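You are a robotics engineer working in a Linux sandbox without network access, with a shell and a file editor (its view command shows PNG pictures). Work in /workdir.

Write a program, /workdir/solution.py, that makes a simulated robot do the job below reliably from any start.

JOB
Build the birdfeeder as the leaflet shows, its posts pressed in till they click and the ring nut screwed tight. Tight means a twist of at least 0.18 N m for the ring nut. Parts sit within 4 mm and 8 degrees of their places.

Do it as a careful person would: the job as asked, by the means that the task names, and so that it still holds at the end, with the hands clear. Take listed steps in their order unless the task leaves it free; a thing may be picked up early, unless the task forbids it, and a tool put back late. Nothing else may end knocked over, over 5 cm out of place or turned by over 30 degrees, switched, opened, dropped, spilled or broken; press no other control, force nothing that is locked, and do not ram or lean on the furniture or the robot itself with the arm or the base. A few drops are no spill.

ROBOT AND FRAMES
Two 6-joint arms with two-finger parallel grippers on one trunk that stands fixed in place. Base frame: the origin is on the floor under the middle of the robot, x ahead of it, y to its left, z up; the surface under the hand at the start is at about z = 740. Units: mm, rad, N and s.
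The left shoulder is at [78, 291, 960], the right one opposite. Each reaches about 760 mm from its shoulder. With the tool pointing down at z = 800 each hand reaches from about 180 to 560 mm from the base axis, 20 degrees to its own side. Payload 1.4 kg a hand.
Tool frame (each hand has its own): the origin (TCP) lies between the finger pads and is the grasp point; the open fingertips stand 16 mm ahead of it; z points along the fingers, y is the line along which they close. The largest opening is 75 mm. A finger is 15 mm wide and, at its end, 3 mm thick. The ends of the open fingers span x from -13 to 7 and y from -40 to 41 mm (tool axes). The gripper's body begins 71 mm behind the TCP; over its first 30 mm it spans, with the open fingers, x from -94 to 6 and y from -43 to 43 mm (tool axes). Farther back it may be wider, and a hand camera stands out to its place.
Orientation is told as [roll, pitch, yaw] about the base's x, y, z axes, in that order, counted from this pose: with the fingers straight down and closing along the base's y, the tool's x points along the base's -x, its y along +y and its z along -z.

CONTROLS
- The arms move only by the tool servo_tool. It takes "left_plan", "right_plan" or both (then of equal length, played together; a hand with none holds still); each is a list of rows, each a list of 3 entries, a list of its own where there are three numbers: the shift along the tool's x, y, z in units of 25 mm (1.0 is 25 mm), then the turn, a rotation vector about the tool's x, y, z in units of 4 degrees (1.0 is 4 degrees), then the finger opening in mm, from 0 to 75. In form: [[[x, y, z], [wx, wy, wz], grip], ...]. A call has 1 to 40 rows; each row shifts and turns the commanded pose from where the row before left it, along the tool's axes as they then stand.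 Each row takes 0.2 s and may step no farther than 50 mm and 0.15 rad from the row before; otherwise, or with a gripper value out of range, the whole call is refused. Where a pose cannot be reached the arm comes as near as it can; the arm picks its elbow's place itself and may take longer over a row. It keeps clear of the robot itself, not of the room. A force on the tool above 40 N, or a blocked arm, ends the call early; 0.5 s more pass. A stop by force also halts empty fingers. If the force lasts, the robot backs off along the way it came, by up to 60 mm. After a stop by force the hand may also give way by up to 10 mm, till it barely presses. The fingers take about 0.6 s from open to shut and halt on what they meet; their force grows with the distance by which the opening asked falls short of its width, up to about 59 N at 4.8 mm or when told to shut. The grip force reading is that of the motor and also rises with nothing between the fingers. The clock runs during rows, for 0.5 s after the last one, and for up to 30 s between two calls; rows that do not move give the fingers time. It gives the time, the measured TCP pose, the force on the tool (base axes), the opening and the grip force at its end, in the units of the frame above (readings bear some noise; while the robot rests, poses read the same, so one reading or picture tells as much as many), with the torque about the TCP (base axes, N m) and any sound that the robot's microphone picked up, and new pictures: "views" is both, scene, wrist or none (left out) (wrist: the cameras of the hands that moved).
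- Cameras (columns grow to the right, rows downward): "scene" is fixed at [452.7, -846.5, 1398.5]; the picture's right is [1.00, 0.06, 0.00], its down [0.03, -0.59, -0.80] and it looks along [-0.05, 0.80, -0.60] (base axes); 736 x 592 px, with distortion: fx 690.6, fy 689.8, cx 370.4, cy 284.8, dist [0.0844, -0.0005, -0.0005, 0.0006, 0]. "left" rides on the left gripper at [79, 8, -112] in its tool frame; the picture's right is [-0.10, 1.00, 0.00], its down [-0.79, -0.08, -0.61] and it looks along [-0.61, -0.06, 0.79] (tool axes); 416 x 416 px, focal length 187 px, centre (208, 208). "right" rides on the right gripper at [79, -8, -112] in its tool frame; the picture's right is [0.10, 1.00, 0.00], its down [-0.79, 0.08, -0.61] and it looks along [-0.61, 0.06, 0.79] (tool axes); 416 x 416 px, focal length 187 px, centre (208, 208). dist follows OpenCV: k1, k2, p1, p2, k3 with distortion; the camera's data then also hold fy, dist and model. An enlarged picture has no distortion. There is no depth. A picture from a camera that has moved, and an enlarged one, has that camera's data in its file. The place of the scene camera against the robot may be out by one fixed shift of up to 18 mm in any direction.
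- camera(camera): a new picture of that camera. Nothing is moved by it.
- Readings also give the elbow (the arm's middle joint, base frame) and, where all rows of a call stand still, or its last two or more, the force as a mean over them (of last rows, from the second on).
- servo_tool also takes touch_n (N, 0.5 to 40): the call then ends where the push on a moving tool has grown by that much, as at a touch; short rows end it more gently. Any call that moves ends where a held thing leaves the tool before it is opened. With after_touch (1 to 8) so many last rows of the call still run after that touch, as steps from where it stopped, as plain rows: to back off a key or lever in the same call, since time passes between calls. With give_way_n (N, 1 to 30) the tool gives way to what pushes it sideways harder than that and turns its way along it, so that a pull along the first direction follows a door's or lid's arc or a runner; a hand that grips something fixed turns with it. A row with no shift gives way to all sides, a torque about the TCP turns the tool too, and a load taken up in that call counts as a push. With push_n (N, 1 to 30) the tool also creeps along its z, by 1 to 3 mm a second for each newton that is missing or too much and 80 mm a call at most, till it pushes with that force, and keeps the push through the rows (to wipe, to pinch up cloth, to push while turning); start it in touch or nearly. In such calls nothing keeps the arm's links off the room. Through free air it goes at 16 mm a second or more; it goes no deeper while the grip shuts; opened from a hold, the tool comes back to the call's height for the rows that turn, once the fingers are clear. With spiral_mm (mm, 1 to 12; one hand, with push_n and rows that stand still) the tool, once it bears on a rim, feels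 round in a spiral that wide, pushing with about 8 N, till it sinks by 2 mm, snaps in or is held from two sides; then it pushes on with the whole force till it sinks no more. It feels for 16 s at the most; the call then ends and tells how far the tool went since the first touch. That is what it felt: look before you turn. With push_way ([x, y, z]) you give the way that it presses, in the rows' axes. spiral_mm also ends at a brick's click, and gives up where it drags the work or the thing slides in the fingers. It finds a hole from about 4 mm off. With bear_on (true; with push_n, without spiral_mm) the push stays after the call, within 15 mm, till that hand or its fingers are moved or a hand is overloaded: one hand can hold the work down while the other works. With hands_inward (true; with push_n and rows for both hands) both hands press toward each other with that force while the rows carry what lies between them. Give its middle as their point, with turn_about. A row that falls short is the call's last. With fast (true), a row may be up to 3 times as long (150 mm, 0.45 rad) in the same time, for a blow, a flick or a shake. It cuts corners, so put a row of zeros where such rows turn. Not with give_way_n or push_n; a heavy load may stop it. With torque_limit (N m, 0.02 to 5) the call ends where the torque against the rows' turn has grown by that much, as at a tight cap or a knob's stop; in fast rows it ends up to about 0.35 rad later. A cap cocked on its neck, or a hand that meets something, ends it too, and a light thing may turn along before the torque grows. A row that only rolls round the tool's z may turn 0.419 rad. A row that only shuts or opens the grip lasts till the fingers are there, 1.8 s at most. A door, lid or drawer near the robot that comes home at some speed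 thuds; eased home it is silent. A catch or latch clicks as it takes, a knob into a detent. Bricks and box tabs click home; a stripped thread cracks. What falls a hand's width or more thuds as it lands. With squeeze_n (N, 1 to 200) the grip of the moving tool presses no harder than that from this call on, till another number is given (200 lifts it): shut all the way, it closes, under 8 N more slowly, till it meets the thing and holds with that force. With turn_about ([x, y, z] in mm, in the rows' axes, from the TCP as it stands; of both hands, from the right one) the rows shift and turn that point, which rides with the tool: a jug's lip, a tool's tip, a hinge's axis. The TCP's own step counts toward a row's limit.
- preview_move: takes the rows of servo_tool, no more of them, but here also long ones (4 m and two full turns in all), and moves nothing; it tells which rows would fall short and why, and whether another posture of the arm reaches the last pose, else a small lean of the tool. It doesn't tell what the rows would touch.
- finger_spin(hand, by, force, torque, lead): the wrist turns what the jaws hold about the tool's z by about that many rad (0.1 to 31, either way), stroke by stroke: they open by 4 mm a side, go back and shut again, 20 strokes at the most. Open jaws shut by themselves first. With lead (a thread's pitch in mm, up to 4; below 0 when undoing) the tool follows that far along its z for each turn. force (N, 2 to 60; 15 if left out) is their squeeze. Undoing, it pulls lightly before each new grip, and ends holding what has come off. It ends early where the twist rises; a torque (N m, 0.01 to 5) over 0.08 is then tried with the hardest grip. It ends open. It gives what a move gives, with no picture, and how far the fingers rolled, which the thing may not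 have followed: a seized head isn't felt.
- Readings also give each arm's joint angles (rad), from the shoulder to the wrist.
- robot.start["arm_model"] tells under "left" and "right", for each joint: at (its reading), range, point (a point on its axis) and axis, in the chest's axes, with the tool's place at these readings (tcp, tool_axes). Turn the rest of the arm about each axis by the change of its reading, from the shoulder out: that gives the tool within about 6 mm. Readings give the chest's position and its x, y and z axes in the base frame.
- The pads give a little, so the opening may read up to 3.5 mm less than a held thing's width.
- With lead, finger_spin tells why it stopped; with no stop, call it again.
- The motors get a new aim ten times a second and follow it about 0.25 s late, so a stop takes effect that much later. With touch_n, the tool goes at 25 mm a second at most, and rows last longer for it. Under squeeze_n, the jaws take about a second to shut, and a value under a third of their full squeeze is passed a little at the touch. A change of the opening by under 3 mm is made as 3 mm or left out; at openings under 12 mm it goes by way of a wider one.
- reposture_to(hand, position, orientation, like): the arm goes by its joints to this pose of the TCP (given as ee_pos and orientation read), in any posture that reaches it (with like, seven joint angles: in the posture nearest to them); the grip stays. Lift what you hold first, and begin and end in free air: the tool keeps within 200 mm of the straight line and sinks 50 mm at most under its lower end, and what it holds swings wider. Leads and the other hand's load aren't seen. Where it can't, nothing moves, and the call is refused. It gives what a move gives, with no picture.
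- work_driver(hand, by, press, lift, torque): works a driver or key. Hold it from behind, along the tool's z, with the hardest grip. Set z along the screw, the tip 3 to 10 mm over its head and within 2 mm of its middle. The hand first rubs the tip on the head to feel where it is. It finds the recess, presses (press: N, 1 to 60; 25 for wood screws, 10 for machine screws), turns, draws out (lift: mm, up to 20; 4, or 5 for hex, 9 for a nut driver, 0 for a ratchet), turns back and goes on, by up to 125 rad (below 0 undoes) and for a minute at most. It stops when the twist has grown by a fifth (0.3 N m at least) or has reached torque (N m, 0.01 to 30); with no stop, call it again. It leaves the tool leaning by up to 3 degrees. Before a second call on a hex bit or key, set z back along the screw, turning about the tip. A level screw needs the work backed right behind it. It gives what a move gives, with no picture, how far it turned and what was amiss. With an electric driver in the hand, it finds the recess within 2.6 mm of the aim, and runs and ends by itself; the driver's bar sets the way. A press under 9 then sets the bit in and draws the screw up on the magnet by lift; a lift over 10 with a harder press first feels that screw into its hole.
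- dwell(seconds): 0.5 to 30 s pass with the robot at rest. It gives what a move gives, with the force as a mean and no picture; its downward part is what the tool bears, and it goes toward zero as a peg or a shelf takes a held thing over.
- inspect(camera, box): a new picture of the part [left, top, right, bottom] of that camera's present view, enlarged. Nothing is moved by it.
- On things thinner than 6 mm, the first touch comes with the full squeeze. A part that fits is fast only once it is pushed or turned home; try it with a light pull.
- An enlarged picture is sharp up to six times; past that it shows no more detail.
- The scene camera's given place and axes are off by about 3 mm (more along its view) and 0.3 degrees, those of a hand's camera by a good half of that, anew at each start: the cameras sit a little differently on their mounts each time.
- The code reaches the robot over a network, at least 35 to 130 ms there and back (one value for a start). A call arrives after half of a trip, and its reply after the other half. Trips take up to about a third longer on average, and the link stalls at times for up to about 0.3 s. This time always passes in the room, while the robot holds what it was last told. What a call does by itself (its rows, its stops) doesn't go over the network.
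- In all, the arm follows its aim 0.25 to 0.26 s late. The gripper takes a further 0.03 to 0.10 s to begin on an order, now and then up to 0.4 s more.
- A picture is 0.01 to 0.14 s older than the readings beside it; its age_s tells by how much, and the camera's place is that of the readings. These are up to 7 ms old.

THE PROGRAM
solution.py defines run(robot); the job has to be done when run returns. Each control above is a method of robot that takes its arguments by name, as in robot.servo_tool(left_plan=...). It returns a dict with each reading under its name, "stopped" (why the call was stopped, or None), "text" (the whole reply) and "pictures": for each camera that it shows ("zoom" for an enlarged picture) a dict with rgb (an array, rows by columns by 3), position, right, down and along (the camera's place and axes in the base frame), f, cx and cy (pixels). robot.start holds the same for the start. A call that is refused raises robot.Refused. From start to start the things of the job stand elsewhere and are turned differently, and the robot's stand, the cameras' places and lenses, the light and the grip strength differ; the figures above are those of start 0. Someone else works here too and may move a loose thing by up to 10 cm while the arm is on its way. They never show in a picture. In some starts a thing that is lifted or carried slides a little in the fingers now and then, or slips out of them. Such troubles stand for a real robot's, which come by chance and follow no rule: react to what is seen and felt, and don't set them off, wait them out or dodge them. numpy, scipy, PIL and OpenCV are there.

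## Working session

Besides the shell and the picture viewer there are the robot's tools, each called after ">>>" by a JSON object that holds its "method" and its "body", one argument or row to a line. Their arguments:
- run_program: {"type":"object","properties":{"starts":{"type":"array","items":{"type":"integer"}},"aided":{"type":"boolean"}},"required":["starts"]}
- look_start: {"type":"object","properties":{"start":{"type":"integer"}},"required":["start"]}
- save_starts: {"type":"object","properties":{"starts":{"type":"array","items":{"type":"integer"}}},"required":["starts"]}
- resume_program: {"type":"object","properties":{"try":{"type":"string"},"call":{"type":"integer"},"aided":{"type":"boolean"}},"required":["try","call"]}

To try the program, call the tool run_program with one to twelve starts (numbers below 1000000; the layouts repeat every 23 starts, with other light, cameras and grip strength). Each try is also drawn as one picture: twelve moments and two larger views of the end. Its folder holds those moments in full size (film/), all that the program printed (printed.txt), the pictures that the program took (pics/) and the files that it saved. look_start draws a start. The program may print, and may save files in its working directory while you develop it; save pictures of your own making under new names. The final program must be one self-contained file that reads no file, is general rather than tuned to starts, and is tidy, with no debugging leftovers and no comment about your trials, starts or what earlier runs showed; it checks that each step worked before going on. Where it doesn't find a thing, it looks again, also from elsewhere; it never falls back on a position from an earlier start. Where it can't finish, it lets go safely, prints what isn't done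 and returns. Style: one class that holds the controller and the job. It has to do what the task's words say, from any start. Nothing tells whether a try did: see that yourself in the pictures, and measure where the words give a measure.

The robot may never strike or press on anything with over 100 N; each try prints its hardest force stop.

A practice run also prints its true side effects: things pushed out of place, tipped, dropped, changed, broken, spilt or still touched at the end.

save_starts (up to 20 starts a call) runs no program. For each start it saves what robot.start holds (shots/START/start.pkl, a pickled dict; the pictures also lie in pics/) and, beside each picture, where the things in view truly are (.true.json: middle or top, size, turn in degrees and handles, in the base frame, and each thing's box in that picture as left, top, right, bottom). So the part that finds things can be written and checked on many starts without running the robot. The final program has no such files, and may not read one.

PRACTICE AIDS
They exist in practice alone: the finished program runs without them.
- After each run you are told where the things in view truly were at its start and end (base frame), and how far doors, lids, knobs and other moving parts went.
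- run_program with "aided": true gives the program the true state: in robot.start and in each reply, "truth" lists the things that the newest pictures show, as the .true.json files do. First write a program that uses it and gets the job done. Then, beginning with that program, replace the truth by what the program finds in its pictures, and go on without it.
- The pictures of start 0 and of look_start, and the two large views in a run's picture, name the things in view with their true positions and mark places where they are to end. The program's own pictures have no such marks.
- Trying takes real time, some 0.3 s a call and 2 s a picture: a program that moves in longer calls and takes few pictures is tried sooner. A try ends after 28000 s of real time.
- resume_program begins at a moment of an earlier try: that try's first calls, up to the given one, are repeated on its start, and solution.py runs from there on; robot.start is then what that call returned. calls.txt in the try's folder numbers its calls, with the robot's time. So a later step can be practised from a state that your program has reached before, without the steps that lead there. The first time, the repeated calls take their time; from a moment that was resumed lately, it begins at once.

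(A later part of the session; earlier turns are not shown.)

```bash
cd /workdir; cat src/f_job.py
```

```text
    # ------------------------------------------------------------ measuring parts

    def measure(self, arm, thing):
        """Finds anew, from close by, where a thing is that is to be taken. If it is gone from there, looks for it."""
        body, middle = thing.holder or thing, SHAPES[thing.kind].middle
        shape, parts = self.whole(body)
        view = self.look_at(arm, body.kind, [body.pose], 10)
        view = shadowless(view) if thing.kind == 'nut' else view
        aloft = thing.grip is not None or self.on_feeder(thing)
        tilt = 5 if aloft else {'nut': 10, 'rack': 1}.get(body.kind, 2)
        found = locate([view], shape, body.pose if aloft else rested(body.kind, body.pose), (8, 8, 3, tilt, tilt, 6),
                       self.screens(*parts), carry(inv(body.pose) @ thing.pose, middle), 12)
        if thing.kind == 'nut' and not aloft:
            found = fit([view], shape, rested('nut', found.pose), (3, 3, 0.3, 0.3, 0.3, 3), self.screens(thing), 6)
        if found.quality > 0.55 and found.count > 25:
            self.move(body, found.pose)
            if body is not thing:
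                body, found = thing, locate([view], SHAPES[thing.kind], thing.pose, (0.5, 0.5, 0.5, 2, 2, 1),
                                            self.screens(thing), np.zeros(3), 1)
        if found.quality < 0.5 and found.seen > 40:
            if not aloft:
                self.refind(body, arm)
            raise RuntimeError('the %s was not where it had been' % body.kind)

    def fit_feeder(self, view, spread, anchor, slide):
        """Fits the base, with the posts that are fast in it, to a view; slide is how many mm to search.
        For a load that goes on above the roof, it is the end of the rod that counts."""
        shape, parts = self.whole(self.base)
        loads = [(SHAPES[arm.load.kind], self.load_pose(arm)) for arm in self.arms if arm.load]
        found = locate([view], shape, self.base.pose, spread, self.screens(*parts) + loads, anchor, slide)
        if loads and shape.low[2] > RIM and slide < 10:
            end = fit([view], ROD_END, found.pose, (0.4, 0.4, 0.1, 0.1, 0.1, 0.1), self.screens(self.base) + loads, 0, anchor)
            found.pose = end.pose if end.quality > 0.55 and end.count > 12 else found.pose
        return found

    def base_seen(self, arm, point):
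        """Where this arm's camera has the base, with most care for a point in the base's frame."""
        points = np.array([(125 * i, 125 * j, 10) for i, j in CORNERS] + [point + (0, 0, 20)])
        found = self.fit_feeder(self.look(arm, carry(self.base.pose, points)), (10, 10, 4, 1.3, 1.3, 3), point, 18)
        if found.quality < 0.6 or found.count < 50:
            raise RuntimeError('the base was not where it had been')
        return found.pose

    def load_pose(self, arm):
        return self.tool(arm) @ inv(arm.load.grip)

    def close_up(self, arm, plan):
        """A picture of the load and of the guide below it."""
        points = np.vstack([carry(self.load_pose(plan.arm), np.vstack(hulls(SHAPES[plan.thing.kind]))),
                            carry(self.base.pose, plan.mouth - (0, 0, 20))])
        if plan.thing.kind == 'roof':
            points = np.vstack([points, carry(self.base.pose, [(90 * i, 90 * j, 0) for i, j in CORNERS])])
        return self.look(arm, padded(points, 12))

    def fit_load(self, plan, view, start, spread, usual, reaches=NEAR):
        """Fits the load's pose in the tool's frame to a view. Where the quality falls short of the usual one,
        the load may have slid or swung between the fingers."""
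        back, shape = inv(self.tool(plan.arm)), SHAPES[plan.thing.kind]
        view = Record(**{**vars(view), 'camera': back @ view.camera, 'balls': placed_balls(back, view.balls)})
        screens, anchor = [(other, back @ where) for other, where in self.standing()], plan.grip[:3, 3]
        best = first = fit([view], shape, start, spread, screens, 0, anchor, reaches)
        for k in range(90):
            slide, swing, enough = (2.3 * k ** 0.5, 0.1, usual - 0.07) if k < 50 else (k % 7, 0.7, min(usual - 0.07, 0.62))
            if first.seen < 25 or best.quality > enough:
                break
            slid = (shift(slide * cos(2.4 * k), 0, slide * sin(2.4 * k)) @ about(1, swing * sin(1.7 * k)) @ start
                    @ about(2, radians(3 * spread[3]) * sin(2.9 * k)))
            best = max(best, fit([view], shape, slid, spread, screens, 6, anchor, FAR), key=worth)
        best = best if worth(best) > 1.15 * worth(first) else first
        return best if best.quality > 0.5 and best.count > 15 else fit([], shape, start, spread, anchor=anchor)

    def squared(self, plan, load):
        """A pose of the load in the tool's frame, without what the flat pads don't allow. A round part may roll."""
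        anchor = shift(*plan.grip[:3, 3])
        planned = inv(plan.grip) @ anchor
        step = gap(planned, load @ anchor)
        roll = about(2, step[3:] @ load[:3, 2] * (KINDS[plan.thing.kind].play > 1))
        return nudged(planned, step * (1, 0, 1, 0, 1, 0), planned[:3, 3]) @ inv(anchor) @ roll

    def note_grip(self, plan, grip):
        """Notes how the load is held. A round part needn't be turned back for having rolled."""
        if len(KINDS[plan.thing.kind].turns) == len(ROUND):
            plan.place = plan.place @ about(2, yaw_of(plan.thing.grip @ inv(grip)))
        plan.thing.grip = grip

    def side_view(self, plan):
        """The other hand's picture of the load, placed by the feeder in it, and the fit that places it."""
        view = self.close_up(self.other(plan.arm), plan)
        view.camera = self.base.pose @ plan.eye
        found = self.fit_feeder(view, (1.5, 1.5, 1, 0.15, 0.15, 0.5), plan.mouth, 4)
        if found.quality < 0.5:
            found = self.fit_feeder(view, (5, 5, 3, 1, 1, 2), plan.mouth, 12)
        if found.quality < 0.45:
            raise RuntimeError('the feeder is not where it had been')
        plan.eye = inv(found.pose) @ view.camera
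        view.camera = self.base.pose @ plan.eye
        return view, found

    def measure_load(self, plan):
        """Finds how the load stands to its place. Each hand's camera tells what lies across its line of sight."""
        arm, thing, play = plan.arm, plan.thing, KINDS[plan.thing.kind].play
        own, tool, start = self.close_up(arm, plan), self.tool(arm), self.squared(plan, inv(thing.grip))
        base = self.fit_feeder(own, (2.5, 2.5, 2, 0.2, 0.2, 0.5), plan.mouth, 5)
        if base.quality < 0.45 or base.count < 20 or thing.kind == 'roof':
            if base.seen > 80 and thing.kind != 'roof':
                raise RuntimeError('the feeder is not where it had been')
            base = fit([], SHAPES['base'], self.base.pose, (6, 6, 4, 0.5, 0.5, 0.5), anchor=plan.mouth)
        self.move(self.base, base.pose)
        spread, loose = (2.5, 0.3, 2.5, play, 2, play), (5, 5, 5, 1 + play, 3, 1 + play)
        held = self.fit_load(plan, own, start, spread, plan.usual[0], CLOSE if plan.gauged else NEAR)
        if plan.eye is None:
            if not plan.gauged or norm(gap(start, held.pose)[:3]) > 4:
                self.note_grip(plan, inv(held.pose))
            plan.usual[0] = max(held.quality, 0.7)
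            return
        side, placing = self.side_view(plan)
        seen = self.fit_load(plan, side, start if plan.gauged else self.squared(plan, held.pose), loose, plan.usual[1])
        if not seen.count and (not held.count or not base.count):
            raise RuntimeError('the %s cannot be seen in the hand' % thing.kind)
        foot = (tool @ held.pose)[:3, 3]
        bias = np.diag(np.r_[[0.3] * 3, radians([play] * 3)] ** 2)
        of_base, of_eye = doubt_at(base, foot), doubt_at(placing, foot) + depth_doubt(side, foot, 3) + bias

        def joint(near, far):
            of_load, miss = doubt_at(near, foot, tool) + depth_doubt(own, foot, 1.5), gap(tool @ near.pose, tool @ far.pose)
            pull = np.linalg.solve(of_base + of_load + of_eye + doubt_at(far, foot, tool), miss) * bool(far.count)
            return Record(base=nudged(base.pose, -of_base @ pull, foot), load=nudged(tool @ near.pose, of_load @ pull, foot),
                          value=1.3 * worth(near) / (worth(held) + 1) + worth(far) / (worth(seen) + 1) - pull @ miss / 30,
                          discord=pull @ miss, qualities=[max(near.quality, 0.7), max(far.quality, 0.7)],DBG=(near,far))

        options = [joint(held, seen)]
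        if options[0].discord > 8:
            ray = unit(held.pose[:3, 3] - arm.mount[:3, 3])
            options += [joint(self.fit_load(plan, own, self.squared(plan, pose), spread, 0, CLOSE), seen)
                        for pose in (start, seen.pose, inv(tool) @ options[0].load)]
            options += [joint(held, self.fit_load(plan, side, shift(*ray * depth) @ held.pose, loose, 0, CLOSE))
                        for depth in range(-6, 7, 2)]
        best = max(options, key=lambda option: option.value)
        self.DBG=(options,best,base,placing,own,side)
        self.move(self.base, best.base)
        self.note_grip(plan, inv(best.load) @ tool)
        plan.gauged, plan.usual = True, best.qualities
        if norm((thing.grip - plan.grip)[:3, 3]) > 20:
            raise RuntimeError('the %s cannot be seen in the hand' % thing.kind)

    def lookouts(self, plan, height):
        """Poses of the other hand from which it sees the load from the side at this height, the best first."""
        arm, eye, kind = plan.arm, self.other(plan.arm), KINDS[plan.thing.kind]
        shape, where = SHAPES[plan.thing.kind], self.base.pose @ shift(z=height) @ plan.place
        tools = np.array([self.goal(plan, height) for height in (height, plan.release, kind.clear + 25)])
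        if merit(arm.model, tools[:1], plan.width, self.obstacles())[0] == -np.inf:
            return []
        balls = arm_balls(arm.model, joints_for(arm.model, tools), hand_balls(arm.side, plan.width))
        own = unit(where[:3, 3] - (tools[0] @ arm.mount)[:3, 3])
        gazes = self.gazes(eye, where[:3, 3], (260, 310, 370, 440), range(-10, 80, 12), (-0.6, 0, 0.6), alone=True)
        steepness = 0.3 if plan.mouth[2] < POST_TOP else 0
        values, lens, others = np.zeros(len(gazes)), self.lens(eye), np.vstack(balls)
        for k, tool in enumerate(gazes):
            mine = arm_balls(eye.model, joints_for(eye.model, tool), hand_balls(eye.side, 75))
            room = (cdist(mine[:, :3], others[:, :3]) - mine[:, 3:] - others[:, 3]).min()
            view = Record(**{**vars(lens), 'camera': tool @ eye.mount}, balls=balls[0], rgb=np.zeros((PICTURE, PICTURE)))
            ray = where[:3, 3] - view.camera[:3, 3]
            angle = norm(np.cross(unit(ray), own))
            if room > 25 and unit(ray)[2] < -steepness and angle > 0.4:
                seen = len(samples(view, shape, where, self.standing())[0])
                values[k] = min(room / 25 - 1, 1) * (seen > 20) * seen * angle * np.sqrt(np.hypot(*ray[:2])) / norm(ray)
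        return gazes[np.argsort(-values)[:np.count_nonzero(values)]]

    def watch(self, plan, gazes):
        """Brings the other hand to the first of the poses from which it can make out the base."""
        eye = self.other(plan.arm)
        for tool in self.random.permutation(gazes[:20])[:3] if self.failures else gazes[:12:4]:
            try:
                self.travel(eye, tool)
                plan.eye = inv(self.base_seen(eye, plan.mouth)) @ self.lens(eye).camera
                return
            except RuntimeError:
                continue
        if len(gazes) and self.failures < 3:
            raise RuntimeError('the %s cannot be watched' % plan.thing.kind)
        self.park(eye)

    # ------------------------------------------------------------ taking and placing

    def plan(self, things, places, kind=None, bonus=0, without=(), arms=None):
        """The best way to take one of the things and to bring it to one of the places in the base's frame."""
        best = Record(value=-np.inf, thing=None)
        for thing, arm in product(things, arms or self.arms):
            obstacles, ways = self.obstacles(None, thing, *without), ways_to_take(thing.kind, thing.pose, not kind)
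            taking = pick_merits(arm.model, ways, thing.kind, thing.pose,
                                 obstacles if thing.grip is None else self.obstacles(arm, thing))
            good = np.flatnonzero(taking > -np.inf)
            if len(good) and len(places):
                placing, release = place_merits(arm.model, ways.grips[good], ways.widths[good],
                                                self.base.pose @ places, obstacles, kind)
                value = taking[good, None] + placing + bonus + self.whim((len(good), 1))
                i, j = np.unravel_index(value.argmax(), value.shape)
                if value[i, j] > best.value:
                    best = Record(value=value[i, j], thing=thing, arm=arm, pick=ways.picks[good[i]], place=places[j],
                                  grip=ways.grips[good[i]], width=ways.widths[good[i]], release=release[i, j],
                                  relay=kind is None)
        return best

    def whim(self, size):
        """Chance values that grow with the setbacks, so that a way that failed isn't chosen again and again."""
        return 0.7 * self.failures * self.random.normal(size=size)

    def free_spots(self, thing, aloft=False):
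        """Poses in the base's frame where the thing could lie as it lay, or be held upright in the air."""
        shape, rest = SHAPES[thing.kind], np.eye(4) if aloft else rested(thing.kind, thing.pose)
        rest = shift(*-carry(rest, shape.middle) * (1, 1, aloft)) @ rest
        heights, ideal = ((150, 210), (340, 60)) if aloft else ((10,), (380, 250))
        spots = np.array(list(product(range(260, 561, 50), range(-520, 521, 65), TABLE + np.array(heights))))
        room = np.min([distance(other, carry(inv(where), spots)) for other, where in self.standing(thing)], 0)
        spots = spots[room > norm(carry(rest, np.vstack(hulls(shape)))[:, :2], axis=1).max() + 32]
        spots = spots[np.argsort(norm(np.abs(spots[:, :2]) - ideal, axis=1))[:16]] * (1, 1, aloft)
        return (inv(self.base.pose) @ shift(*spots.T)[:, None] @ yaws(360, 30) @ rest).reshape(-1, 4, 4)

    def stopovers(self, thing, places, carrier):
        """Poses to which an arm may bring the thing so that it can be taken on to one of the places, and how well.
        A perch that has fallen over is passed to the other hand in the air."""
        aloft, obstacles = fallen(thing), self.obstacles(None, thing)
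        spots = self.free_spots(thing, aloft)
        ways, onward = ways_to_take(thing.kind, self.base.pose @ spots[0]), np.full(len(spots), -np.inf)
        for arm in [self.other(carrier)] if aloft else self.arms:
            placing = place_merits(arm.model, ways.grips, ways.widths, self.base.pose @ places, obstacles,
                                   thing.kind)[0].max(1) - ways.costs
            good = np.argsort(-placing)[:min(np.isfinite(placing).sum(), 40)]
            taking = place_merits(arm.model, ways.picks[good], ways.widths[good] + 5, self.base.pose @ spots, obstacles)[0]
            onward = np.maximum(onward, (taking + placing[good, None]).max(0, initial=-np.inf))
        good = np.argsort(-onward)[:min(np.isfinite(onward).sum(), 150 if aloft else 40)]
        return spots[good], onward[good]

    def approach(self, plan):
        """Brings the open fingers round the thing. Returns the pose that they were meant to reach."""
        arm, thing = plan.arm, plan.thing
        arm.opening = opening_for(plan.width)
        above = headroom(thing.kind, thing.pose, thing.pose @ plan.pick)
        self.travel(arm, shift(z=max(above + 15, HOVER)) @ thing.pose @ plan.pick)
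        for attempt in range(5):
            self.measure(arm, thing)
            tool = thing.pose @ plan.pick
            if attempt and norm((tool - self.tool(arm))[:2, 3]) < 1.5 + 0.5 * attempt:
                break
            if not attempt:
                self.reach(arm, shift(z=above + 9) @ tool, 12)
            self.step(arm, shift(z=above) @ tool, 12 if attempt else 0, 0.9)
        if above > 16:
            self.step(arm, shift(z=8) @ tool)
        tips = carry(tool, [(7, 0, 16), (-6, 0, 16)])[:, 2].min()
        if tips < TABLE + 3:
            self.step(arm, shift(z=TABLE - 1 - tips) @ tool)
        for _ in range(3):
            if (self.tool(arm) - tool)[2, 3] > 1.2:
                self.step(arm, tool)
        return tool

    def grasp(self, plan):
        arm, thing = plan.arm, plan.thing
        tool = self.approach(plan)
        self.set_fingers(arm, 0, 12 if thing.kind == 'cup' else 200)
        self.play(arm, [arm.aim] * 2)
        if not self.holding(plan):
            thing.lost = thing.holder is None and thing.grip is None and not self.on_feeder(thing)
            raise RuntimeError('the %s was not gripped well' % thing.kind)
        thing.grip = plan.grip @ shift(*(inv(tool) @ self.tool(arm))[:3, 3] * (1, 0, 1))
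        self.task, arm.load, self.other(arm).load, thing.holder = plan, thing, None, None
        thing.takes += 1

    def take(self, plan):
        arm = plan.arm
        self.park(self.other(arm))
        self.grasp(plan)
        above = shift(z=HOVER + KINDS[plan.thing.kind].clear * self.on_feeder(plan.thing)) @ self.tool(arm)
        if self.glide(arm, shift(z=18) @ arm.aim, 6) or self.reach(arm, above) or not self.holding(plan):
            raise RuntimeError('the %s did not come up with the hand' % plan.thing.kind)

    def hand_over(self, plan):
        """Holds the load out, and takes it with the other hand."""
        giver, taker, thing = plan.arm, self.other(plan.arm), plan.thing
        self.park(taker)
        self.travel(giver, self.goal(plan, 0))
        thing.pose = self.load_pose(giver)
        onward = self.plan([thing], np.vstack(self.places(thing.kind)), thing.kind, arms=[taker])
        if not onward.thing:
            raise RuntimeError('the other hand cannot take the %s' % thing.kind)
        self.grasp(onward)
        self.set_fingers(giver, plan.width + 12)
        self.reach(giver, self.tool(giver) @ shift(z=-60), 10)

    def holding(self, plan):
        return max(plan.width - 4.5, 1) < self.width(plan.arm) < plan.width + 3

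    def goal(self, plan, height):
        """The tool's pose with the load so high above its place."""
        return self.base.pose @ shift(z=height) @ plan.place @ plan.thing.grip

    def offset(self, plan):
        """Where the load's foot is, from its place, in the base's axes."""
        return (inv(self.base.pose) @ self.load_pose(plan.arm) - plan.place)[:3, 3]

    def line_up(self, plan):
        """Brings the load over its guide, and the other hand to where it sees both from the side."""
        arm, kind = plan.arm, KINDS[plan.thing.kind]
        plan.mouth = carry(plan.place, (0, 0, SHAPES[plan.thing.kind].low[2] + kind.mouth))
        plan.eye, plan.gauged, plan.usual, plan.clicks = None, False, [0.95, 0.95], self.clicks
        self.park(self.other(arm))
        for height in (kind.mouth + 5, kind.clear + 50, kind.clear + 110):
            gazes = self.lookouts(plan, height)
            if len(gazes):
                break
        self.travel(arm, self.goal(plan, max(height * bool(len(gazes)), kind.clear + 20)))
        if not self.holding(plan):
            raise RuntimeError('the %s has left the hand' % plan.thing.kind)
        if plan.thing.kind != 'roof':
            self.move(self.base, self.base_seen(arm, plan.mouth))
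        self.watch(plan, gazes)
        self.measure_load(plan)
        if height > kind.clear + 20:
            plan.eye = None
        arm.free_height = self.goal(plan, kind.clear + 20)[2, 3]
        self.step(arm, self.goal(plan, kind.mouth + 9))
        self.measure_load(plan)

    def enter(self, plan):
        """Brings the load into the mouth of its guide."""
        arm, mouth, inside = plan.arm, KINDS[plan.thing.kind].mouth, KINDS[plan.thing.kind].inside
        self.step(arm, self.goal(plan, mouth + 2.5))
        for attempt in range(24):
            if not self.holding(plan):
                break
            self.measure_load(plan)
            if norm(self.offset(plan)[:2]) < 0.8 + 0.1 * attempt:
                aim = arm.aim
                self.glide(arm, shift(z=inside - 2.5 - self.offset(plan)[2]) @ aim, 5, touch_n=8)
                if self.offset(plan)[2] < inside:
                    return
                self.play(arm, [shift(z=height) @ aim for height in (12, 12, 6, 0)])
            else:
                self.step(arm, self.goal(plan, mouth + 2.5), 12, 0.8)
        raise RuntimeError('the %s does not go in' % plan.thing.kind)

    def lower(self, plan):
        """Slides the load down its guide, to where it is let go, and rocks it where it catches.
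        The roof is always rocked, so that its boss drops into the frame."""
        arm, kind = plan.arm, plan.thing.kind
        lag = joints_for(arm.plain, arm.aim) - joints_for(arm.model, self.goal(plan, self.offset(plan)[2]))

        def aims(height, sway, turn):
            loads = np.array([shift(sway * sin(a), sway * sin(2 * a), height) @ plan.place @ about(2, turn * sin(a))
                              for a in np.linspace(0, 2 * pi, 13)])
            return links(arm.plain, joints_for(arm.model, self.base.pose @ loads @ plan.thing.grip) + lag)[3]

        def home():
            slack = 5 if kind == 'post' or attempt > 3 else 2
            return self.clicks > plan.clicks or self.offset(plan)[2] < plan.release + slack

        for attempt in range(6):
            self.glide(arm, aims(plan.release - 2 - 1.5 * attempt, 0, 0)[0], 6, touch_n=12)
            if kind == 'roof' or not home():
                self.play(arm, aims(self.offset(plan)[2] - 3, 0 if home() else 2 + attempt / 2,
                                    radians(KINDS[kind].play + 1)))
            if not self.holding(plan):
                break
            if home():
                return
        raise RuntimeError('the %s does not slide home' % kind)

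    def press(self, plan):
        """Presses the load down till there has been a further click, and keeps the soft wrist from swerving."""
        arm, start = plan.arm, plan.arm.aim
        for _ in range(9):
            step = winding(arm.model, self.joints(arm), self.load_pose(arm)[:3, 3], (0, 0, -4))
            step += self.lack(arm, self.goal(plan, self.offset(plan)[2])) * (0, 0, 0, 0.7, 0.7, 0.7)
            if self.clicks > plan.clicks or self.creep(arm, step):
                break
        self.glide(arm, start, 5)
        return self.clicks > plan.clicks

    def let_go(self, plan):
        arm, thing, kind = plan.arm, plan.thing, KINDS[plan.thing.kind]
        away = self.goal(plan, HOVER if plan.relay else kind.clear + 20)
        self.set_fingers(arm, max(plan.width + 7, 40 if plan.relay else kind.berth))
        self.play(arm, [arm.aim] * 2)
        arm.load, thing.grip, thing.pose = None, None, self.base.pose @ plan.place
        thing.holder = None if plan.relay else self.base
        self.reach(arm, away, 12)

    def glances(self, plan, shape):
        """Pictures of a part in its seat: from where the hands are, then from elsewhere."""
        thing, corners = plan.thing, np.vstack(hulls(shape))
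        yield self.look(plan.arm, padded(carry(thing.pose, corners), 14))
        if plan.eye is not None:
            view = self.look(self.other(plan.arm), padded(carry(thing.pose, corners), 14))
            yield Record(**{**vars(view), 'camera': self.base.pose @ plan.eye})
        for arm in plan.arm, self.other(plan.arm):
            self.park(self.other(arm))
            if self.face(arm, carry(thing.pose, (0, 0, shape.high[2] + 8)), (240, 290, 340), 10):
                if thing.kind != 'roof':
                    self.move(self.base, self.base_seen(arm, plan.place[:3, 3]))
                yield self.look(arm, padded(carry(thing.pose, corners), 14))

    def confirm(self, plan):
        """Makes sure that a part that was let go sits in its place. If it sits askew, or is a post
        that hasn't clicked, it is noted as loose, to be taken again."""
        thing, sights = plan.thing, []
        shape = BARREL if thing.kind == 'nut' else SHAPES[thing.kind]
        for view in self.glances(plan, shape):
            tight, wide = (locate([view], shape, thing.pose, spread, self.standing(thing), shape.middle, slide)
                           for spread, slide in (((2, 2, 2, 1, 1, 1), 3), ((8, 8, 8, 8, 8, 8), 15)))
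            found = wide if worth(wide) > 1.3 * worth(tight) else tight
            found.home = (thing.kind != 'post' and norm(found.pivot - carry(thing.pose, shape.middle)) < 6
                          and norm(gap(thing.pose, found.pose)[3:]) < radians(3.5))
            if found.quality > 0.6 and found.count >= 15:
                if found.home and found.quality > 0.73:
                    return
                sights.append(found)
        best = max(sights, key=lambda sight: sight.quality, default=None)
        if not best and self.strayed(thing):
            raise RuntimeError('the %s did not stay in its place' % thing.kind)
        if best and not best.home and thing.takes < 5 and not KINDS[thing.kind].drop:
            thing.pose, thing.holder = best.pose, None
            if self.plan([thing], plan.place @ KINDS[thing.kind].turns, thing.kind).thing:
                raise RuntimeError('the %s does not sit well' % thing.kind)
            thing.pose, thing.holder = self.base.pose @ plan.place, self.base
        if not best or not best.home:
            self.flaws.append('a %s may not sit well in its place' % thing.kind)

    def set_down(self, plan):
        """Lays the load on the table."""
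        self.travel(plan.arm, self.goal(plan, HOVER))
        self.reach(plan.arm, self.goal(plan, 14), 12)
        self.step(plan.arm, self.goal(plan, 6))
        self.step(plan.arm, self.goal(plan, 0))
        self.let_go(plan)
```

```bash
cd /workdir; cat src/g_nut.py src/h_main.py; cat /tmp/t7.py; cat dev/rp.py
```

```text
    # ------------------------------------------------------------ screwing the nut

    def nut_height(self, arm, nut):
        """Finds anew where the feeder's top is, and how high the nut stands above the washer.
        Returns None if the nut doesn't show upright on the rod."""
        seat = np.array([0, 0, WASHER_TOP])
        view = self.look(arm, carry(self.base.pose, [seat + (30 * i, 30 * j, z) for i, j in CORNERS for z in (-40, 25)]))
        found = self.fit_feeder(view, (4, 4, 2, 0.7, 0.7, 3), seat, 8)
        if found.quality < 0.4:
            raise RuntimeError('the roof cannot be made out')
        self.move(self.base, found.pose)
        found = max((locate([view], BARREL, self.base.pose @ shift(z=WASHER_TOP + height), (0.7, 0.7, 2, 1, 1, 0.1),
                            [], np.zeros(3), 1) for height in (0, 3, 6)), key=lambda result: result.count * result.quality)
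        if found.quality < 0.5:
            return None
        nut.pose = found.pose
        return (inv(self.base.pose) @ nut.pose)[2, 3] - WASHER_TOP

    def follow(self, arm, joints, **options):
        return self.play(arm, links(arm.plain, np.array(joints))[3], **options)

    def twist(self, arm):
        return self.reading[arm.name + '_torque'][2]

    def rehearse(self, arm, joints):
        """Makes a stroke with open fingers. Returns, along it, the joints' lag and the twist that friction feigns."""
        lags, twists = [np.zeros(6)], []
        for aim in joints:
            self.follow(arm, [aim + lags[-1]])
            lags.append(aim + lags[-1] - self.joints(arm))
            twists.append(self.twist(arm))
        return np.array(lags[1:]), np.array(twists)

    def tighten(self, arm, aims, twists):
        """Turns on step by step with the hardest grip. Returns whether the twist was reached."""
        self.set_fingers(arm, 0)
        felt = [0]
        for aim, friction in zip(aims, twists):
            self.follow(arm, [aim])
            felt.append(self.twist(arm) - friction)
            if min(felt[-2:]) > TWIST:
                return True
        return False

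    def screw(self, nut):
        """Screws the nut down and tight, stroke by stroke. The strokes keep their axis, lest they drag the feeder
        along. After setbacks, a nut that may sit cocked is given a few light strokes to right it."""
        foot = carry(self.base.pose, (0, 0, WASHER_TOP))
        (_, tools), arm = max(((widest_stroke(arm.model, foot, self.obstacles(None, nut)), arm) for arm in self.arms),
                              key=lambda option: option[0][0])
        self.park(self.other(arm))
        arm.opening = STROKE_OPENING
        self.travel(arm, shift(*foot + (0, 0, 40)) @ tools[0])
        self.move(self.base, self.base_seen(arm, np.array([0, 0, WASHER_TOP])))
        self.reach(arm, shift(*nut.pose[:3, 3] + (0, 0, 3)) @ tools[0], 12)
        self.nut_height(arm, nut)
        axis = nut.pose[:3, 3].copy()
        joints = joints_for(arm.model, shift(*axis) @ tools)
        lags, twists = self.rehearse(arm, joints)
        newton = np.array([winding(arm.model, aim, axis, (0, 0, -1)) for aim in joints])
        tight, snug, blind = False, False, 0
        for _ in range(45):
            self.set_fingers(arm, STROKE_OPENING)
            self.follow(arm, joints[norm((joints - self.joints(arm)) * LEVERS, axis=1).argmin()::-1])
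            height = self.nut_height(arm, nut)
            blind = blind + 1 if height is None else 0
            if tight or blind > (4 if self.failures > 1 else 1):
                break
            miss = nut.pose[:3, 3] - axis
            axis += miss * np.r_[[1 - 6 / max(norm(miss[:2]), 6)] * 2, 1]
            joints = joints_for(arm.model, shift(*axis) @ tools)
            self.follow(arm, (joints + lags)[:2])
            self.set_fingers(arm, 0, 15)
            if not blind and height < (1.5 if snug else 0.2):
                tight = self.tighten(arm, (joints + lags + 7 * newton)[2:], twists[2:])
                self.glide(arm, arm.read, 5)
            else:
                snug = self.follow(arm, (joints + lags + 2 * newton)[2:], torque_limit=0.25)
        self.reach(arm, shift(z=45) @ self.tool(arm), 12)
        if blind:
            raise RuntimeError('the nut cannot be seen on the rod')
        if not tight or height > 1.2:
            raise RuntimeError('the nut is not screwed down tight')

    # ------------------------------------------------------------ the whole job

    def places(self, kind):
        """For each seat for this kind of part that is still empty, the poses in which a part fits it."""
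        taken = [thing.pose[:2, 3] for thing in self.all_of(kind) if thing.holder is self.base]
        return [seat @ KINDS[kind].turns for seat in seats(kind)
                if all(norm((self.base.pose @ seat)[:2, 3] - spot) > 10 for spot in taken)]

    def detour(self, thing, places, least=-np.inf):
        """The best way to bring a thing to where it can be taken on to the places with more than the least merit."""
        relays = []
        for arm in self.arms:
            spots, onward = self.stopovers(thing, places, arm)
            relays.append(self.plan([thing], spots[onward > least], bonus=onward[onward > least], arms=[arm]))
        return max(relays, key=lambda plan: plan.value)

    def eased(self, plan):
        """The plan or, if it would stretch the arm out, a detour after which the part can be gripped better."""
        thing, elbow = plan.thing, joints_for(plan.arm.model, self.base.pose @ plan.place @ plan.grip)[2]
        if elbow < 0.68 and thing.holder is None and thing.takes < 2:
            detour = self.detour(thing, plan.place @ KINDS[thing.kind].turns, plan.value + 4)
            return detour if detour.thing else plan
        return plan

    def choose(self, kind):
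        """What to do next with a part of this kind. The far and the awkward seats are filled first, and a part
        is kept back for a seat that it can only be taken to once the other parts are out of the way.
        A part that has fallen over goes first, while there is a choice of seats."""
        loose, places = [thing for thing in self.all_of(kind) if thing.holder is not self.base], self.places(kind)
        urgent = [thing for thing in loose if fallen(thing)]
        askew = [thing for thing in loose if self.on_feeder(thing)]
        plans = [self.plan(askew or ([] if urgent else loose), turns, kind) for turns in places]
        kept = [self.plan(loose, turns, kind, without=loose).thing
                for turns, plan in zip(places, plans) if not plan.thing and not urgent + askew]
        free = [thing for thing in loose if not any(thing is other for other in kept)]
        for options in [self.plan(free, turns, kind) for turns in places if len(free) < len(loose)], plans:
            if any(plan.thing for plan in options):
                return self.eased(min((plan for plan in options if plan.thing),
                                      key=lambda plan: plan.value - 0.05 * (self.base.pose @ plan.place)[0, 3]))
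        for thing in askew or urgent or [thing for thing in loose if thing.holder is None]:
            detour = self.detour(thing, np.vstack(places))
            if detour.thing:
                return detour
        raise RuntimeError('the %s cannot be brought to its place' % kind)

    def redirect(self, plan, places, kind=None, bonus=0):
        """Sends the load to the best of the places, now that it is known how it lies in the fingers."""
        value, release = place_merits(plan.arm.model, plan.thing.grip[None], np.array([plan.width]),
                                      self.base.pose @ places, self.obstacles(), kind)
        value = value[0] + bonus + self.whim(len(places))
        if np.isfinite(value).any():
            plan.place, plan.release, plan.relay = places[value.argmax()], release[0, value.argmax()], kind is None
        return np.isfinite(value).any()

    def replan(self, plan):
        """Chooses anew where the load is to go: to a seat or, if that keeps failing, to where it can be taken afresh."""
        kind, places = plan.thing.kind, np.vstack(self.places(plan.thing.kind))
        if (self.failures < 4 or kind == 'pane') and self.redirect(plan, places, kind):
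            return
        if kind != 'pane':
            spots, onward = self.stopovers(plan.thing, places, plan.arm)
            self.redirect(plan, spots, bonus=onward)

    def put_in(self, plan):
        """Brings the load into its seat; a cup needs no pushing. What slips out over its seat may fall into it."""
        kind = plan.thing.kind
        try:
            self.line_up(plan)
            self.enter(plan)
            if kind != 'cup':
                self.lower(plan)
        except RuntimeError:
            if self.holding(plan) or norm(self.offset(plan)[:2]) > 40:
                raise
        clicked = kind == 'post' and self.holding(plan) and any(self.press(plan) for _ in range(3))
        self.let_go(plan)
        if not clicked:
            self.confirm(plan)

    def install(self, kind):
        """Takes a part of this kind and brings it to its seat, or to where it can be taken better."""
        if not self.places(kind):
            return
        if any(arm.load for arm in self.arms):
            if self.failures:
                self.find_base(self.other(self.task.arm))
            self.replan(self.task)
        else:
            lost = [thing for thing in self.things if thing.lost]
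            if not self.search(['base', 'rack', kind], lost[0].pose[:2, 3] if lost else (400, 0)):
                raise RuntimeError('a %s cannot be found' % kind)
            self.task = self.choose(kind)
            self.take(self.task)
        (self.put_in if not self.task.relay else self.hand_over if fallen(self.task.thing) else self.set_down)(self.task)

    def fill(self, kind):
        """Fills all the seats for this kind of part."""
        for _ in range(2 * len(seats(kind)) + 5):
            if not self.places(kind):
                return
            self.persist(self.install, kind)
        raise GivenUp()

    def fasten(self):
        """Screws the nut tight. After setbacks, first makes sure of the feeder and that the nut is still on it."""
        if self.failures:
            self.find_base(self.free_arm(self.base.pose[:3, 3]))
        if self.failures > 1 and self.all_of('nut'):
            self.strayed(self.all_of('nut')[0])
        self.fill('nut')
        self.screw(self.all_of('nut')[0])

    def withdraw(self):
        """Lays down what a hand still holds, if need be right below it, and brings both hands clear."""
        plan = self.task
        if any(arm.load for arm in self.arms):
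            if self.failures < 3 and self.redirect(plan, self.free_spots(plan.thing)):
                self.park(self.other(plan.arm))
                self.set_down(plan)
            else:
                self.reach(plan.arm, rested(plan.thing.kind, self.load_pose(plan.arm)) @ plan.thing.grip, 6, touch_n=10)
                plan.place, plan.relay = inv(self.base.pose) @ self.load_pose(plan.arm), True
                self.let_go(plan)
        for arm in self.arms:
            self.park(arm)

    def recover(self):
        """Brings the hands into free air after a step has failed, and notes a load that is gone."""
        for arm in self.arms:
            thing = arm.load
            if thing and not self.holding(self.task):
                thing.pose, thing.lost = rested(thing.kind, self.load_pose(arm)), True
                thing.grip = arm.load = None
            elif thing and norm((thing.grip - self.task.grip)[:3, 3]) > 12:
                thing.grip = self.task.grip
            if not arm.load and arm.opening < 1 < self.width(arm):
                self.set_fingers(arm, opening_for(self.width(arm)))
            rise = arm.free_height - self.tool(arm)[2, 3]
            if rise > 10:
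                self.reach(arm, shift(z=rise) @ self.tool(arm), 10, touch_n=20)

    def persist(self, step, *arguments):
        """Tries a step till it works, and gives up after several setbacks."""
        for self.failures in range(7):
            try:
                return step(*arguments)
            except (RuntimeError, ValueError, IndexError, cv2.error, self.robot.Refused) as trouble:
                print('Setback: %s.' % trouble)
                self.recover()
        raise GivenUp()

    def build(self):
        try:
            self.persist(self.survey)
            for kind in KINDS:
                self.fill(kind)
            self.persist(self.fasten)
        except GivenUp:
            self.flaws += ['%d of the parts "%s" not put in' % (len(self.places(kind)), kind)
                           for kind in KINDS if self.places(kind)] if self.all_of('base') else ['nothing is built']
            self.flaws.append('the ring nut is not screwed tight')
        try:
            self.persist(self.withdraw)
        except GivenUp:
            self.flaws.append('the hands are not drawn back')
        print('Not done: %s.' % '; '.join(self.flaws) if self.flaws else 'The birdfeeder is built.')


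def run(robot):
    Builder(robot).build()
exec(open('/workdir/dev/rp.py').read())
run='059_start27'
calls=[l.split() for l in open('/workdir/runs/%s/calls.txt'%run) if l.split()[0].isdigit()]
pc=[int(c[0]) for c in calls if c[3] in('inspect','camera') and int(c[0])>494]
fs=sorted((x for x in glob.glob('/workdir/runs/%s/pics/*.png'%run) if not x.split('/')[-1].startswith('000')),key=lambda x:int(x.split('/')[-1].split('_')[0]))
P=dict(zip(pc,fs[-len(pc):]))
ns=[int(a) for a in sys.argv[1:]]
ims=[]
for n in ns:
    im=cv2.imread(P[n]); im=(255*(im/255.)**.7).astype(np.uint8); cv2.putText(im,str(n),(5,25),0,.8,(0,0,255),2); ims.append(im)
tiles(ims,4,360)
b=load(run,622); p=b.task; a=p.arm; print('grip change',g6(inv(p.grip),inv(p.thing.grip)).round(1),ty(b.tool(a)))
for h in (18,0):
    T=b.goal(p,h); balls=arm_balls(a.model,joints_for(a.model,T),hand_balls(a.side,36))[None]
    print(h,ty(T),[(([n for n,s in SHAPES.items() if s is o[0]]+['chest'])[0],round(float(clearance(balls,[o])[0]),1)) for o in b.obstacles() if clearance(balls,[o])[0]<12],clearance(balls,[]),joints_for(a.model,T).round(2))
"""replay a recorded run: b=at(run,state,n) gives a Builder whose robot returns the recorded replies from call n+1 on"""
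exec(open('/workdir/dev/st.py').read())
def g6(a,b):
    g=gap(a,b); return np.r_[g[:3],np.degrees(g[3:])]
class Fake:
    Refused=KeyError
    def __init__(s,run,start):
        s.run=run; s.start=start; s.dir='/workdir/runs/'+run
        s.moves={m['n']:m for m in pickle.load(open(s.dir+'/moves.pkl','rb'))}
        calls=[l.split() for l in open(s.dir+'/calls.txt') if l.split()[0].isdigit()]
        pc=[int(c[0]) for c in calls if c[3] in('inspect','camera')]
        fs=sorted((f for f in glob.glob(s.dir+'/pics/*.png') if not f.split('/')[-1].startswith('000')),key=lambda f:int(f.split('/')[-1].split('_')[0]))
        assert len(pc)>=len(fs),(len(pc),len(fs))
        s.pics=dict(zip(pc[-len(fs):],fs)); s.n=0
    def picture(s,n):
        f=s.pics[n]; d=json.load(open(f[:-3]+'json')); d['rgb']=cv2.imread(f)[...,::-1].copy(); return d
    def servo_tool(s,**k):
        s.n+=1; return {'stopped':None,'text':'',**s.moves[s.n]['r']}
    def camera(s,camera,box=None):
        s.n+=1; p=s.picture(s.n); return {'pictures':{'zoom':p,camera:p}}
    inspect=camera
def at(run,state,n=None):
    b=load(run,state); b.robot=Fake(run,b.robot.start); goto(b,state if n is None else n); return b
def goto(b,n):
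    f=b.robot; f.n=n; m=f.moves[max(k for k in f.moves if k<=n)]; b.note({'stopped':None,'text':'',**m['r']})
def tiles(ims,per=4,size=400):
    ims=[cv2.resize(i,(size,size),interpolation=cv2.INTER_AREA) for i in ims]; ims+=[ims[0]*0]*(-len(ims)%per)
    cv2.imwrite('/workdir/pics/a.png',np.vstack([np.hstack(ims[k:k+per]) for k in range(0,len(ims),per)]))
def bright(v,g=0.55): return Record(**{**vars(v),'rgb':(255*(v.rgb/255.)**g).astype(np.uint8)})
```

View /workdir/pics/a.png

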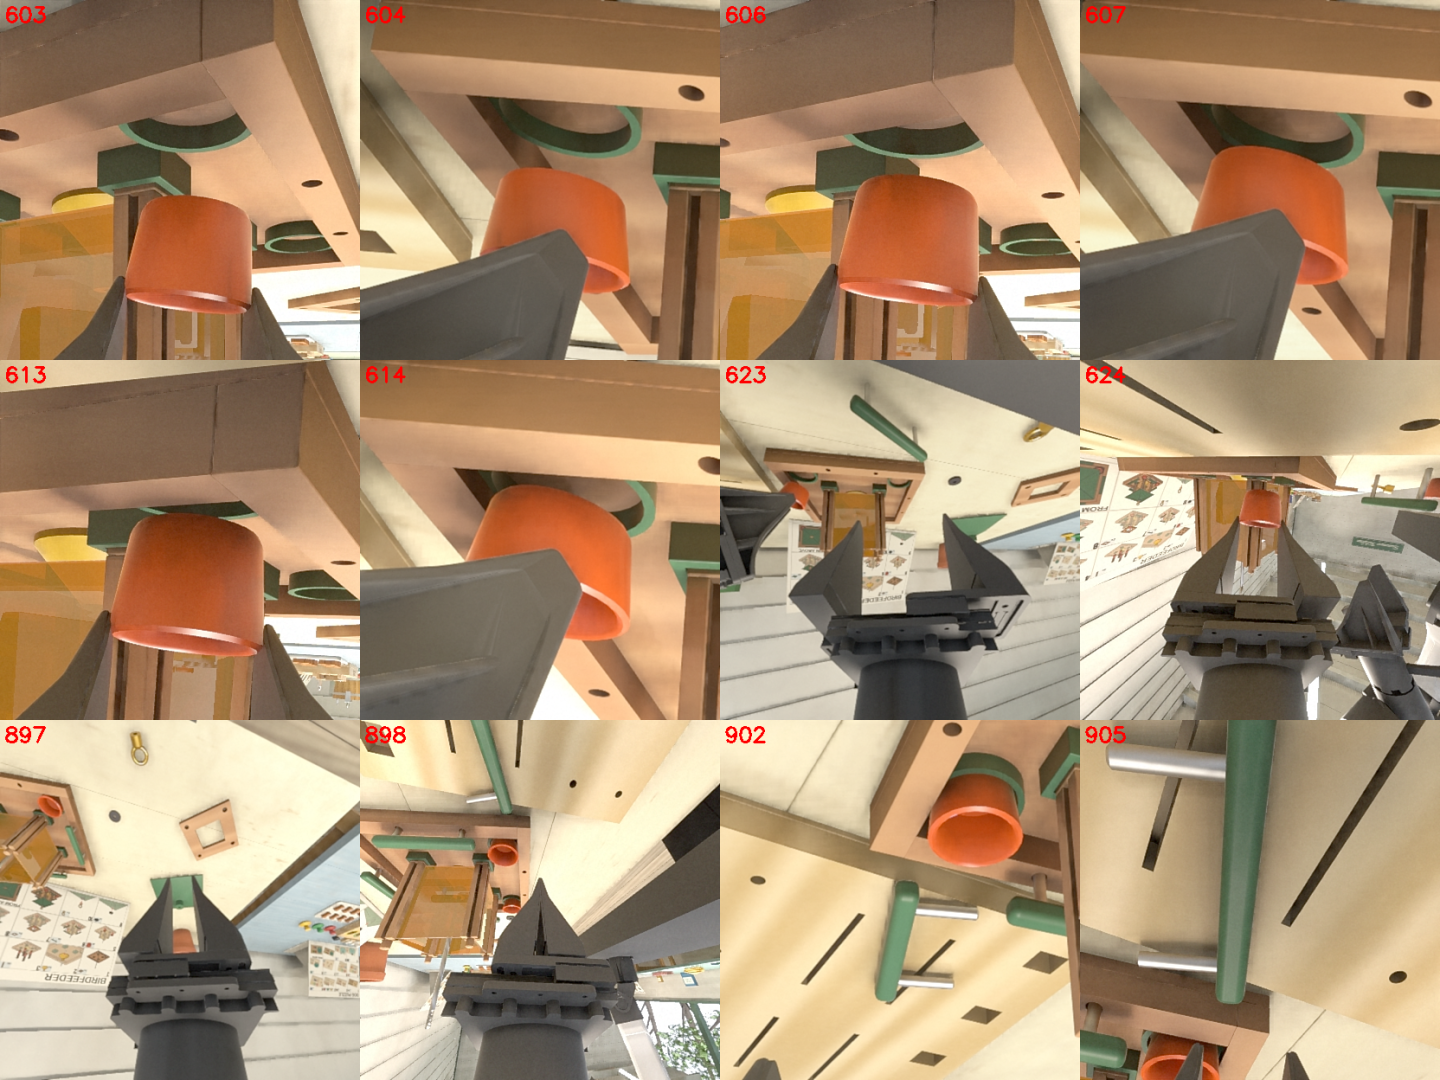

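```bash
cd /workdir; cat dev/st.py; cat dev/x_job.py | head -120; cat dev/x_hack.py; awk -F'[][ ]' '$2>=870 && $2<=965' runs/059_start27/log.txt | cut -c1-200 | head -70
```

```text
exec(open('/workdir/dev/off.py').read())
exec(compile(''.join(open(f).read() for f in sorted(glob.glob('/workdir/src/[e-z]_*.py'))),'class','exec'))
def load(run,n):
    state,reading,start=pickle.load(open('/workdir/runs/%s/state/%s.pkl'%(run,n),'rb'))
    b=Builder.__new__(Builder); b.__dict__.update(state); b.reading=reading; b.robot=Record(start=start); [t.__dict__.setdefault('takes',0) for t in b.things]; return b
_ti=Builder.install
def install(b,kind):
    b.p=b.task if any(a.load for a in b.arms) else None; r=_ti(b,kind); checkpoint('placed '+kind); return r
Builder.install=install
_take=Builder.grasp
def grasp(b,p): b.p=p; return _take(b,p)
Builder.grasp=grasp
wrap('line_up',lambda b,r,p:checkpoint('lined '+p.thing.kind)); wrap('install'); wrap('screw'); wrap('hand_over'); wrap('take'); wrap('withdraw')
for name in ('confirm','strayed','redirect','find_base'): wrap(name,lambda b,r,*p:log('  ->',r))
_rec=Builder.recover
def recover(b):
    e=sys.exc_info()[1]
    if type(e) is not RuntimeError: log('BUG',traceback.format_exc())
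    checkpoint('trouble'); b.trouble=getattr(b,'trouble',0)+1
    for a in b.arms: b.look(a)
    log('TROUBLE',e,[(t['name'],t['centre'],t.get('tilt')) for t in DEV.proxy.truth or [] if b.task and b.task.thing.kind in t['name']]); _rec(b)
Builder.recover=recover
wrap('nut_height',lambda b,r,*a:log('  h',r and round(r,2),b.base.pose[:2,3]))
_survey=Builder.survey
def run(robot):
    b,resumed=begin(robot)
    def survey(b):
        if not resumed: _survey(b); checkpoint('survey')
    Builder.survey=survey
    try: b.build(); log('END',b.flaws)
    except Exception: log(traceback.format_exc()); print('EXC'); checkpoint('exc')
LINED=753
_ti=Builder.install
def install(b,kind):
    b.p=b.task if any(a.load for a in b.arms) else None; r=_ti(b,kind); checkpoint('placed '+kind); return r
Builder.install=install
_take=Builder.grasp
def grasp(b,p): b.p=p; return _take(b,p)
Builder.grasp=grasp
wrap('line_up',lambda b,r,p:checkpoint('lined '+p.thing.kind)); wrap('install'); wrap('screw'); wrap('hand_over'); wrap('take'); wrap('withdraw')
for name in ('confirm','strayed','redirect','find_base'): wrap(name,lambda b,r,*p:log('  ->',r))
_rec=Builder.recover
def recover(b):
    e=sys.exc_info()[1]
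    if type(e) is not RuntimeError: log('BUG',traceback.format_exc())
    checkpoint('trouble'); b.trouble=getattr(b,'trouble',0)+1
    for a in b.arms: b.look(a)
    log('TROUBLE',e,[(t['name'],t['centre'],t.get('tilt')) for t in DEV.proxy.truth or [] if b.task and b.task.thing.kind in t['name']]); _rec(b)
Builder.recover=recover
wrap('nut_height',lambda b,r,*a:log('  h',r and round(r,2),b.base.pose[:2,3]))
_survey=Builder.survey
def run(robot):
    b,resumed=begin(robot)
    N0=DEV.proxy.n
    if resumed and DEV.proxy.n in(783,680):
        if DEV.proxy.n==783:
            old=pickle.load(open('/workdir/runs/050_start28/state/%s.pkl'%LINED,'rb'))[0]; b.move(b.base,old['things'][0].pose)
        b.task.eye=None; b.flaws=[]
        try: b.confirm(b.task)
        except RuntimeError as e: log('HACK',e); b.recover()
    if resumed and DEV.proxy.n==506:
        def eased(b,plan):
            if plan.thing.kind=='frame': raise GivenUp()
            if plan.thing.takes<1 and not any(t.takes and t.holder is None for t in b.all_of('perch')):
                d=b.detour(plan.thing,plan.place@KINDS['perch'].turns); return d if d.thing else plan
            return plan
        Builder.eased=eased
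    if resumed and N0==680:
        def eased(b,plan):
            if plan.thing.kind=='perch': raise GivenUp()
            return plan
        Builder.eased=eased
    if resumed and N0<500:
        done=set(); _c=Builder.confirm
        def confirm(b,plan):
            global radians
            if plan.thing.kind in done or plan.thing.kind in('cone','pane'): return _c(b,plan)
            done.add(plan.thing.kind); r=radians; radians=lambda x:-1 if np.isscalar(x) and x==3.5 else r(x)
            try: return _c(b,plan)
            finally: radians=r
        Builder.confirm=confirm
    def survey(b):
        if not resumed: _survey(b); checkpoint('survey')
    Builder.survey=survey
    try: b.build(); log('END',b.flaws)
    except Exception: log(traceback.format_exc()); print('EXC'); checkpoint('exc')
[870 1304s 1848w]   fit fit_feeder base q0.89 128 [ 0.84 -0.65  0.43  0.    0.01 -0.07]
[871 1304s 1850w]   fit fit_feeder base q0.91 147 [-0.03  0.06  0.04 -0.01 -0.01  0.02]
[871 1304s 1850w]   seen None [-1.26 -1.63 16.63] rot [ 0.12 -0.05  0.  ] F [4.6, 3.8, 1.1] lag [0.19 1.41 0.7 ] w 10.8
[872 1306s 1854w]     step<enter [-1.42  0.17 19.57] rot [ 0.25 -0.16 -0.01] F [-1.3, -1.5, 0.1] lag [-0.03  0.37 -1.15] w 10.8
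[872 1306s 1854w] measure_load 
[873 1306s 1855w]   fit fit_feeder base q0.85 126 [ 0.65 -0.79 -0.52 -0.    0.02 -0.11]
[874 1306s 1856w]   fit fit_feeder base q0.88 156 [-0.05  0.    0.05 -0.01 -0.01  0.01]
[874 1306s 1856w]   seen None [-2.47  0.42 20.19] rot [ 0.3  -0.21 -0.  ] F [-1.3, -1.5, 0.1] lag [-0.37  0.21 -1.44] w 10.8
[875 1307s 1858w]     step<enter [-0.62 -0.82 17.71] rot [ 0.04 -0.16 -0.01] F [-0.9, 0.8, 2.3] lag [ 0.62  0.16 -0.71] w 10.8
[875 1307s 1858w] measure_load 
[876 1307s 1859w]   fit fit_feeder base q0.91 129 [ 0.47 -0.35 -0.13 -0.    0.01 -0.07]
[877 1307s 1860w]   fit fit_feeder base q0.91 152 [-0.01  0.03 -0.01 -0.   -0.    0.01]
[877 1307s 1860w]   seen None [-1.   -0.53 17.91] rot [ 0.03 -0.2  -0.02] F [-0.9, 0.8, 2.3] lag [ 0.1   0.1  -0.82] w 10.8
[878 1309s 1863w]     glide<enter [-0.28 -0.88  8.91] rot [-0.12 -0.38  0.1 ] F [-0.3, 0.3, 2.0] lag [ 0.52  0.66 -0.73] w 10.8
[878 1309s 1863w]   -> None
[878 1309s 1863w] lower 
[879 1310s 1866w]     glide<lower [-0.13 -0.41  0.02] rot [-0.12 -0.32  0.1 ] F [-4.6, -3.4, 4.7] lag [-0.05  0.74 -2.73] w 10.8
[879 1310s 1866w]   -> None
[879 1310s 1866w] let_go 
[882 1314s 1877w]   -> None
[882 1314s 1877w] confirm 
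[883 1314s 1878w]   fit confirm perch q0.91 69 [ 0.6   0.65  1.46 -0.08 -0.01  0.02]
[883 1314s 1878w]   fit confirm perch q0.91 69 [-0.1   0.88  2.06  0.44  0.37  0.04]
[883 1314s 1878w]   -> None
[883 1314s 1878w] CHECKPOINT placed perch
[883 1314s 1878w] install perch
[883 1314s 1878w] search ['base', 'rack', 'perch'] 
[883 1314s 1878w] plan   perch
[883 1314s 1878w]   plan right v6.4 [ 203.96 -192.27] 93/24/13 -> [  -0. -107.] 97/23/0 rel 0.0 grip [-2.6  -0.02 45.49]
[883 1314s 1878w] take 
[884 1318s 1882w] grasp 
[886 1322s 1886w]   fit measure perch q0.90 79 [ 2.78 -1.04 -1.24 -0.06  0.71  0.03]
[889 1324s 1889w]   fit measure perch q0.90 87 [-0.57 -0.53 -1.03 -0.16  0.15  0.18]
[893 1327s 1894w]   held 11.2 [ 0.26 -0.   -0.58  0.    0.    0.  ]
[895 1330s 1897w] line_up 
[895 1330s 1897w] line_up 
[896 1330s 1902w]    reply {'stopped': 'stopped in row 8 (right hand): the held thing left the tool; the commanded pose is now the measured one', 'heard': 'thud'} []
[896 1333s 1902w] line_up RAISED the right arm was stopped on its way
[896 1333s 1902w] line_up RAISED the right arm was stopped on its way
[896 1333s 1902w] install RAISED the right arm was stopped on its way
[896 1333s 1902w] CHECKPOINT trouble
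[898 1333s 1904w] TROUBLE the right arm was stopped on its way []
[898 1333s 1904w] install perch
[898 1333s 1904w] search ['base', 'rack', 'perch'] 
[900 1341s 1911w] scan left ['perch']
[902 1341s 1913w]   identify perch OK s0.34/0.78 q0.76 65 [386.  -37.2 740.2   1.6  -0.6 109.5]
[902 1341s 1913w] plan   perch
[902 1341s 1914w]   plan right v12.2 [386.02 -37.23] 109/24/0 -> [  -0. -107.] 97/22/0 rel 0.0 grip [-2.44  0.06 45.53]
[902 1341s 1914w] take 
[903 1345s 1917w] grasp 
[905 1350s 1923w]   fit measure perch q0.55 42 [ 7.29 -7.32 -6.48 -1.87 -1.26  0.28]
[908 1353s 1927w]   fit measure perch q0.61 46 [-0.68  0.91 -1.41 -0.34  0.28 -0.58]
[912 1358s 1932w]   held 10.4 [-1.72  0.   -0.98 -0.   -0.   -0.  ]
[914 1360s 1935w] line_up 
[914 1360s 1935w] line_up 
[916 1363s 1945w]   fit fit_feeder base q0.20 72 [-8.42  6.34  4.52 -0.43  0.   -1.98]
[916 1363s 1945w] line_up RAISED the base was not where it had been
[916 1363s 1945w] line_up RAISED the base was not where it had been
[916 1363s 1945w] install RAISED the base was not where it had been
[916 1363s 1945w] CHECKPOINT trouble
[918 1363s 1950w] TROUBLE the base was not where it had been []
[918 1363s 1950w] install perch
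[918 1363s 1950w] find_base left
[920 1368s 1969w]   fit find_base base q0.45 413 [-14.94  50.38  -1.08  -0.07  -0.54  -9.57]
[921 1374s 1989w]     glide<travel [12.09 -5.82 33.15] rot [-2.85  0.76 -0.68] F [2.2, 3.8, 0.5] lag [-0.1  0.8  0.5] w 10.4
[924 1384s 2009w]   fit find_base base q0.42 363 [-19.21  54.    -0.19   0.05   0.34  -8.23]
[926 1391s 2025w]   fit find_base base q0.38 386 [-14.35  53.32  -1.17   0.2   -0.16  -6.89]
[928 1398s 2041w]   fit find_base base q0.42 360 [-14.43  54.71  -2.65   0.16   0.08  -6.89]
[928 1398s 2041w] strayed base
[928 1398s 2041w] search ['base'] 
```

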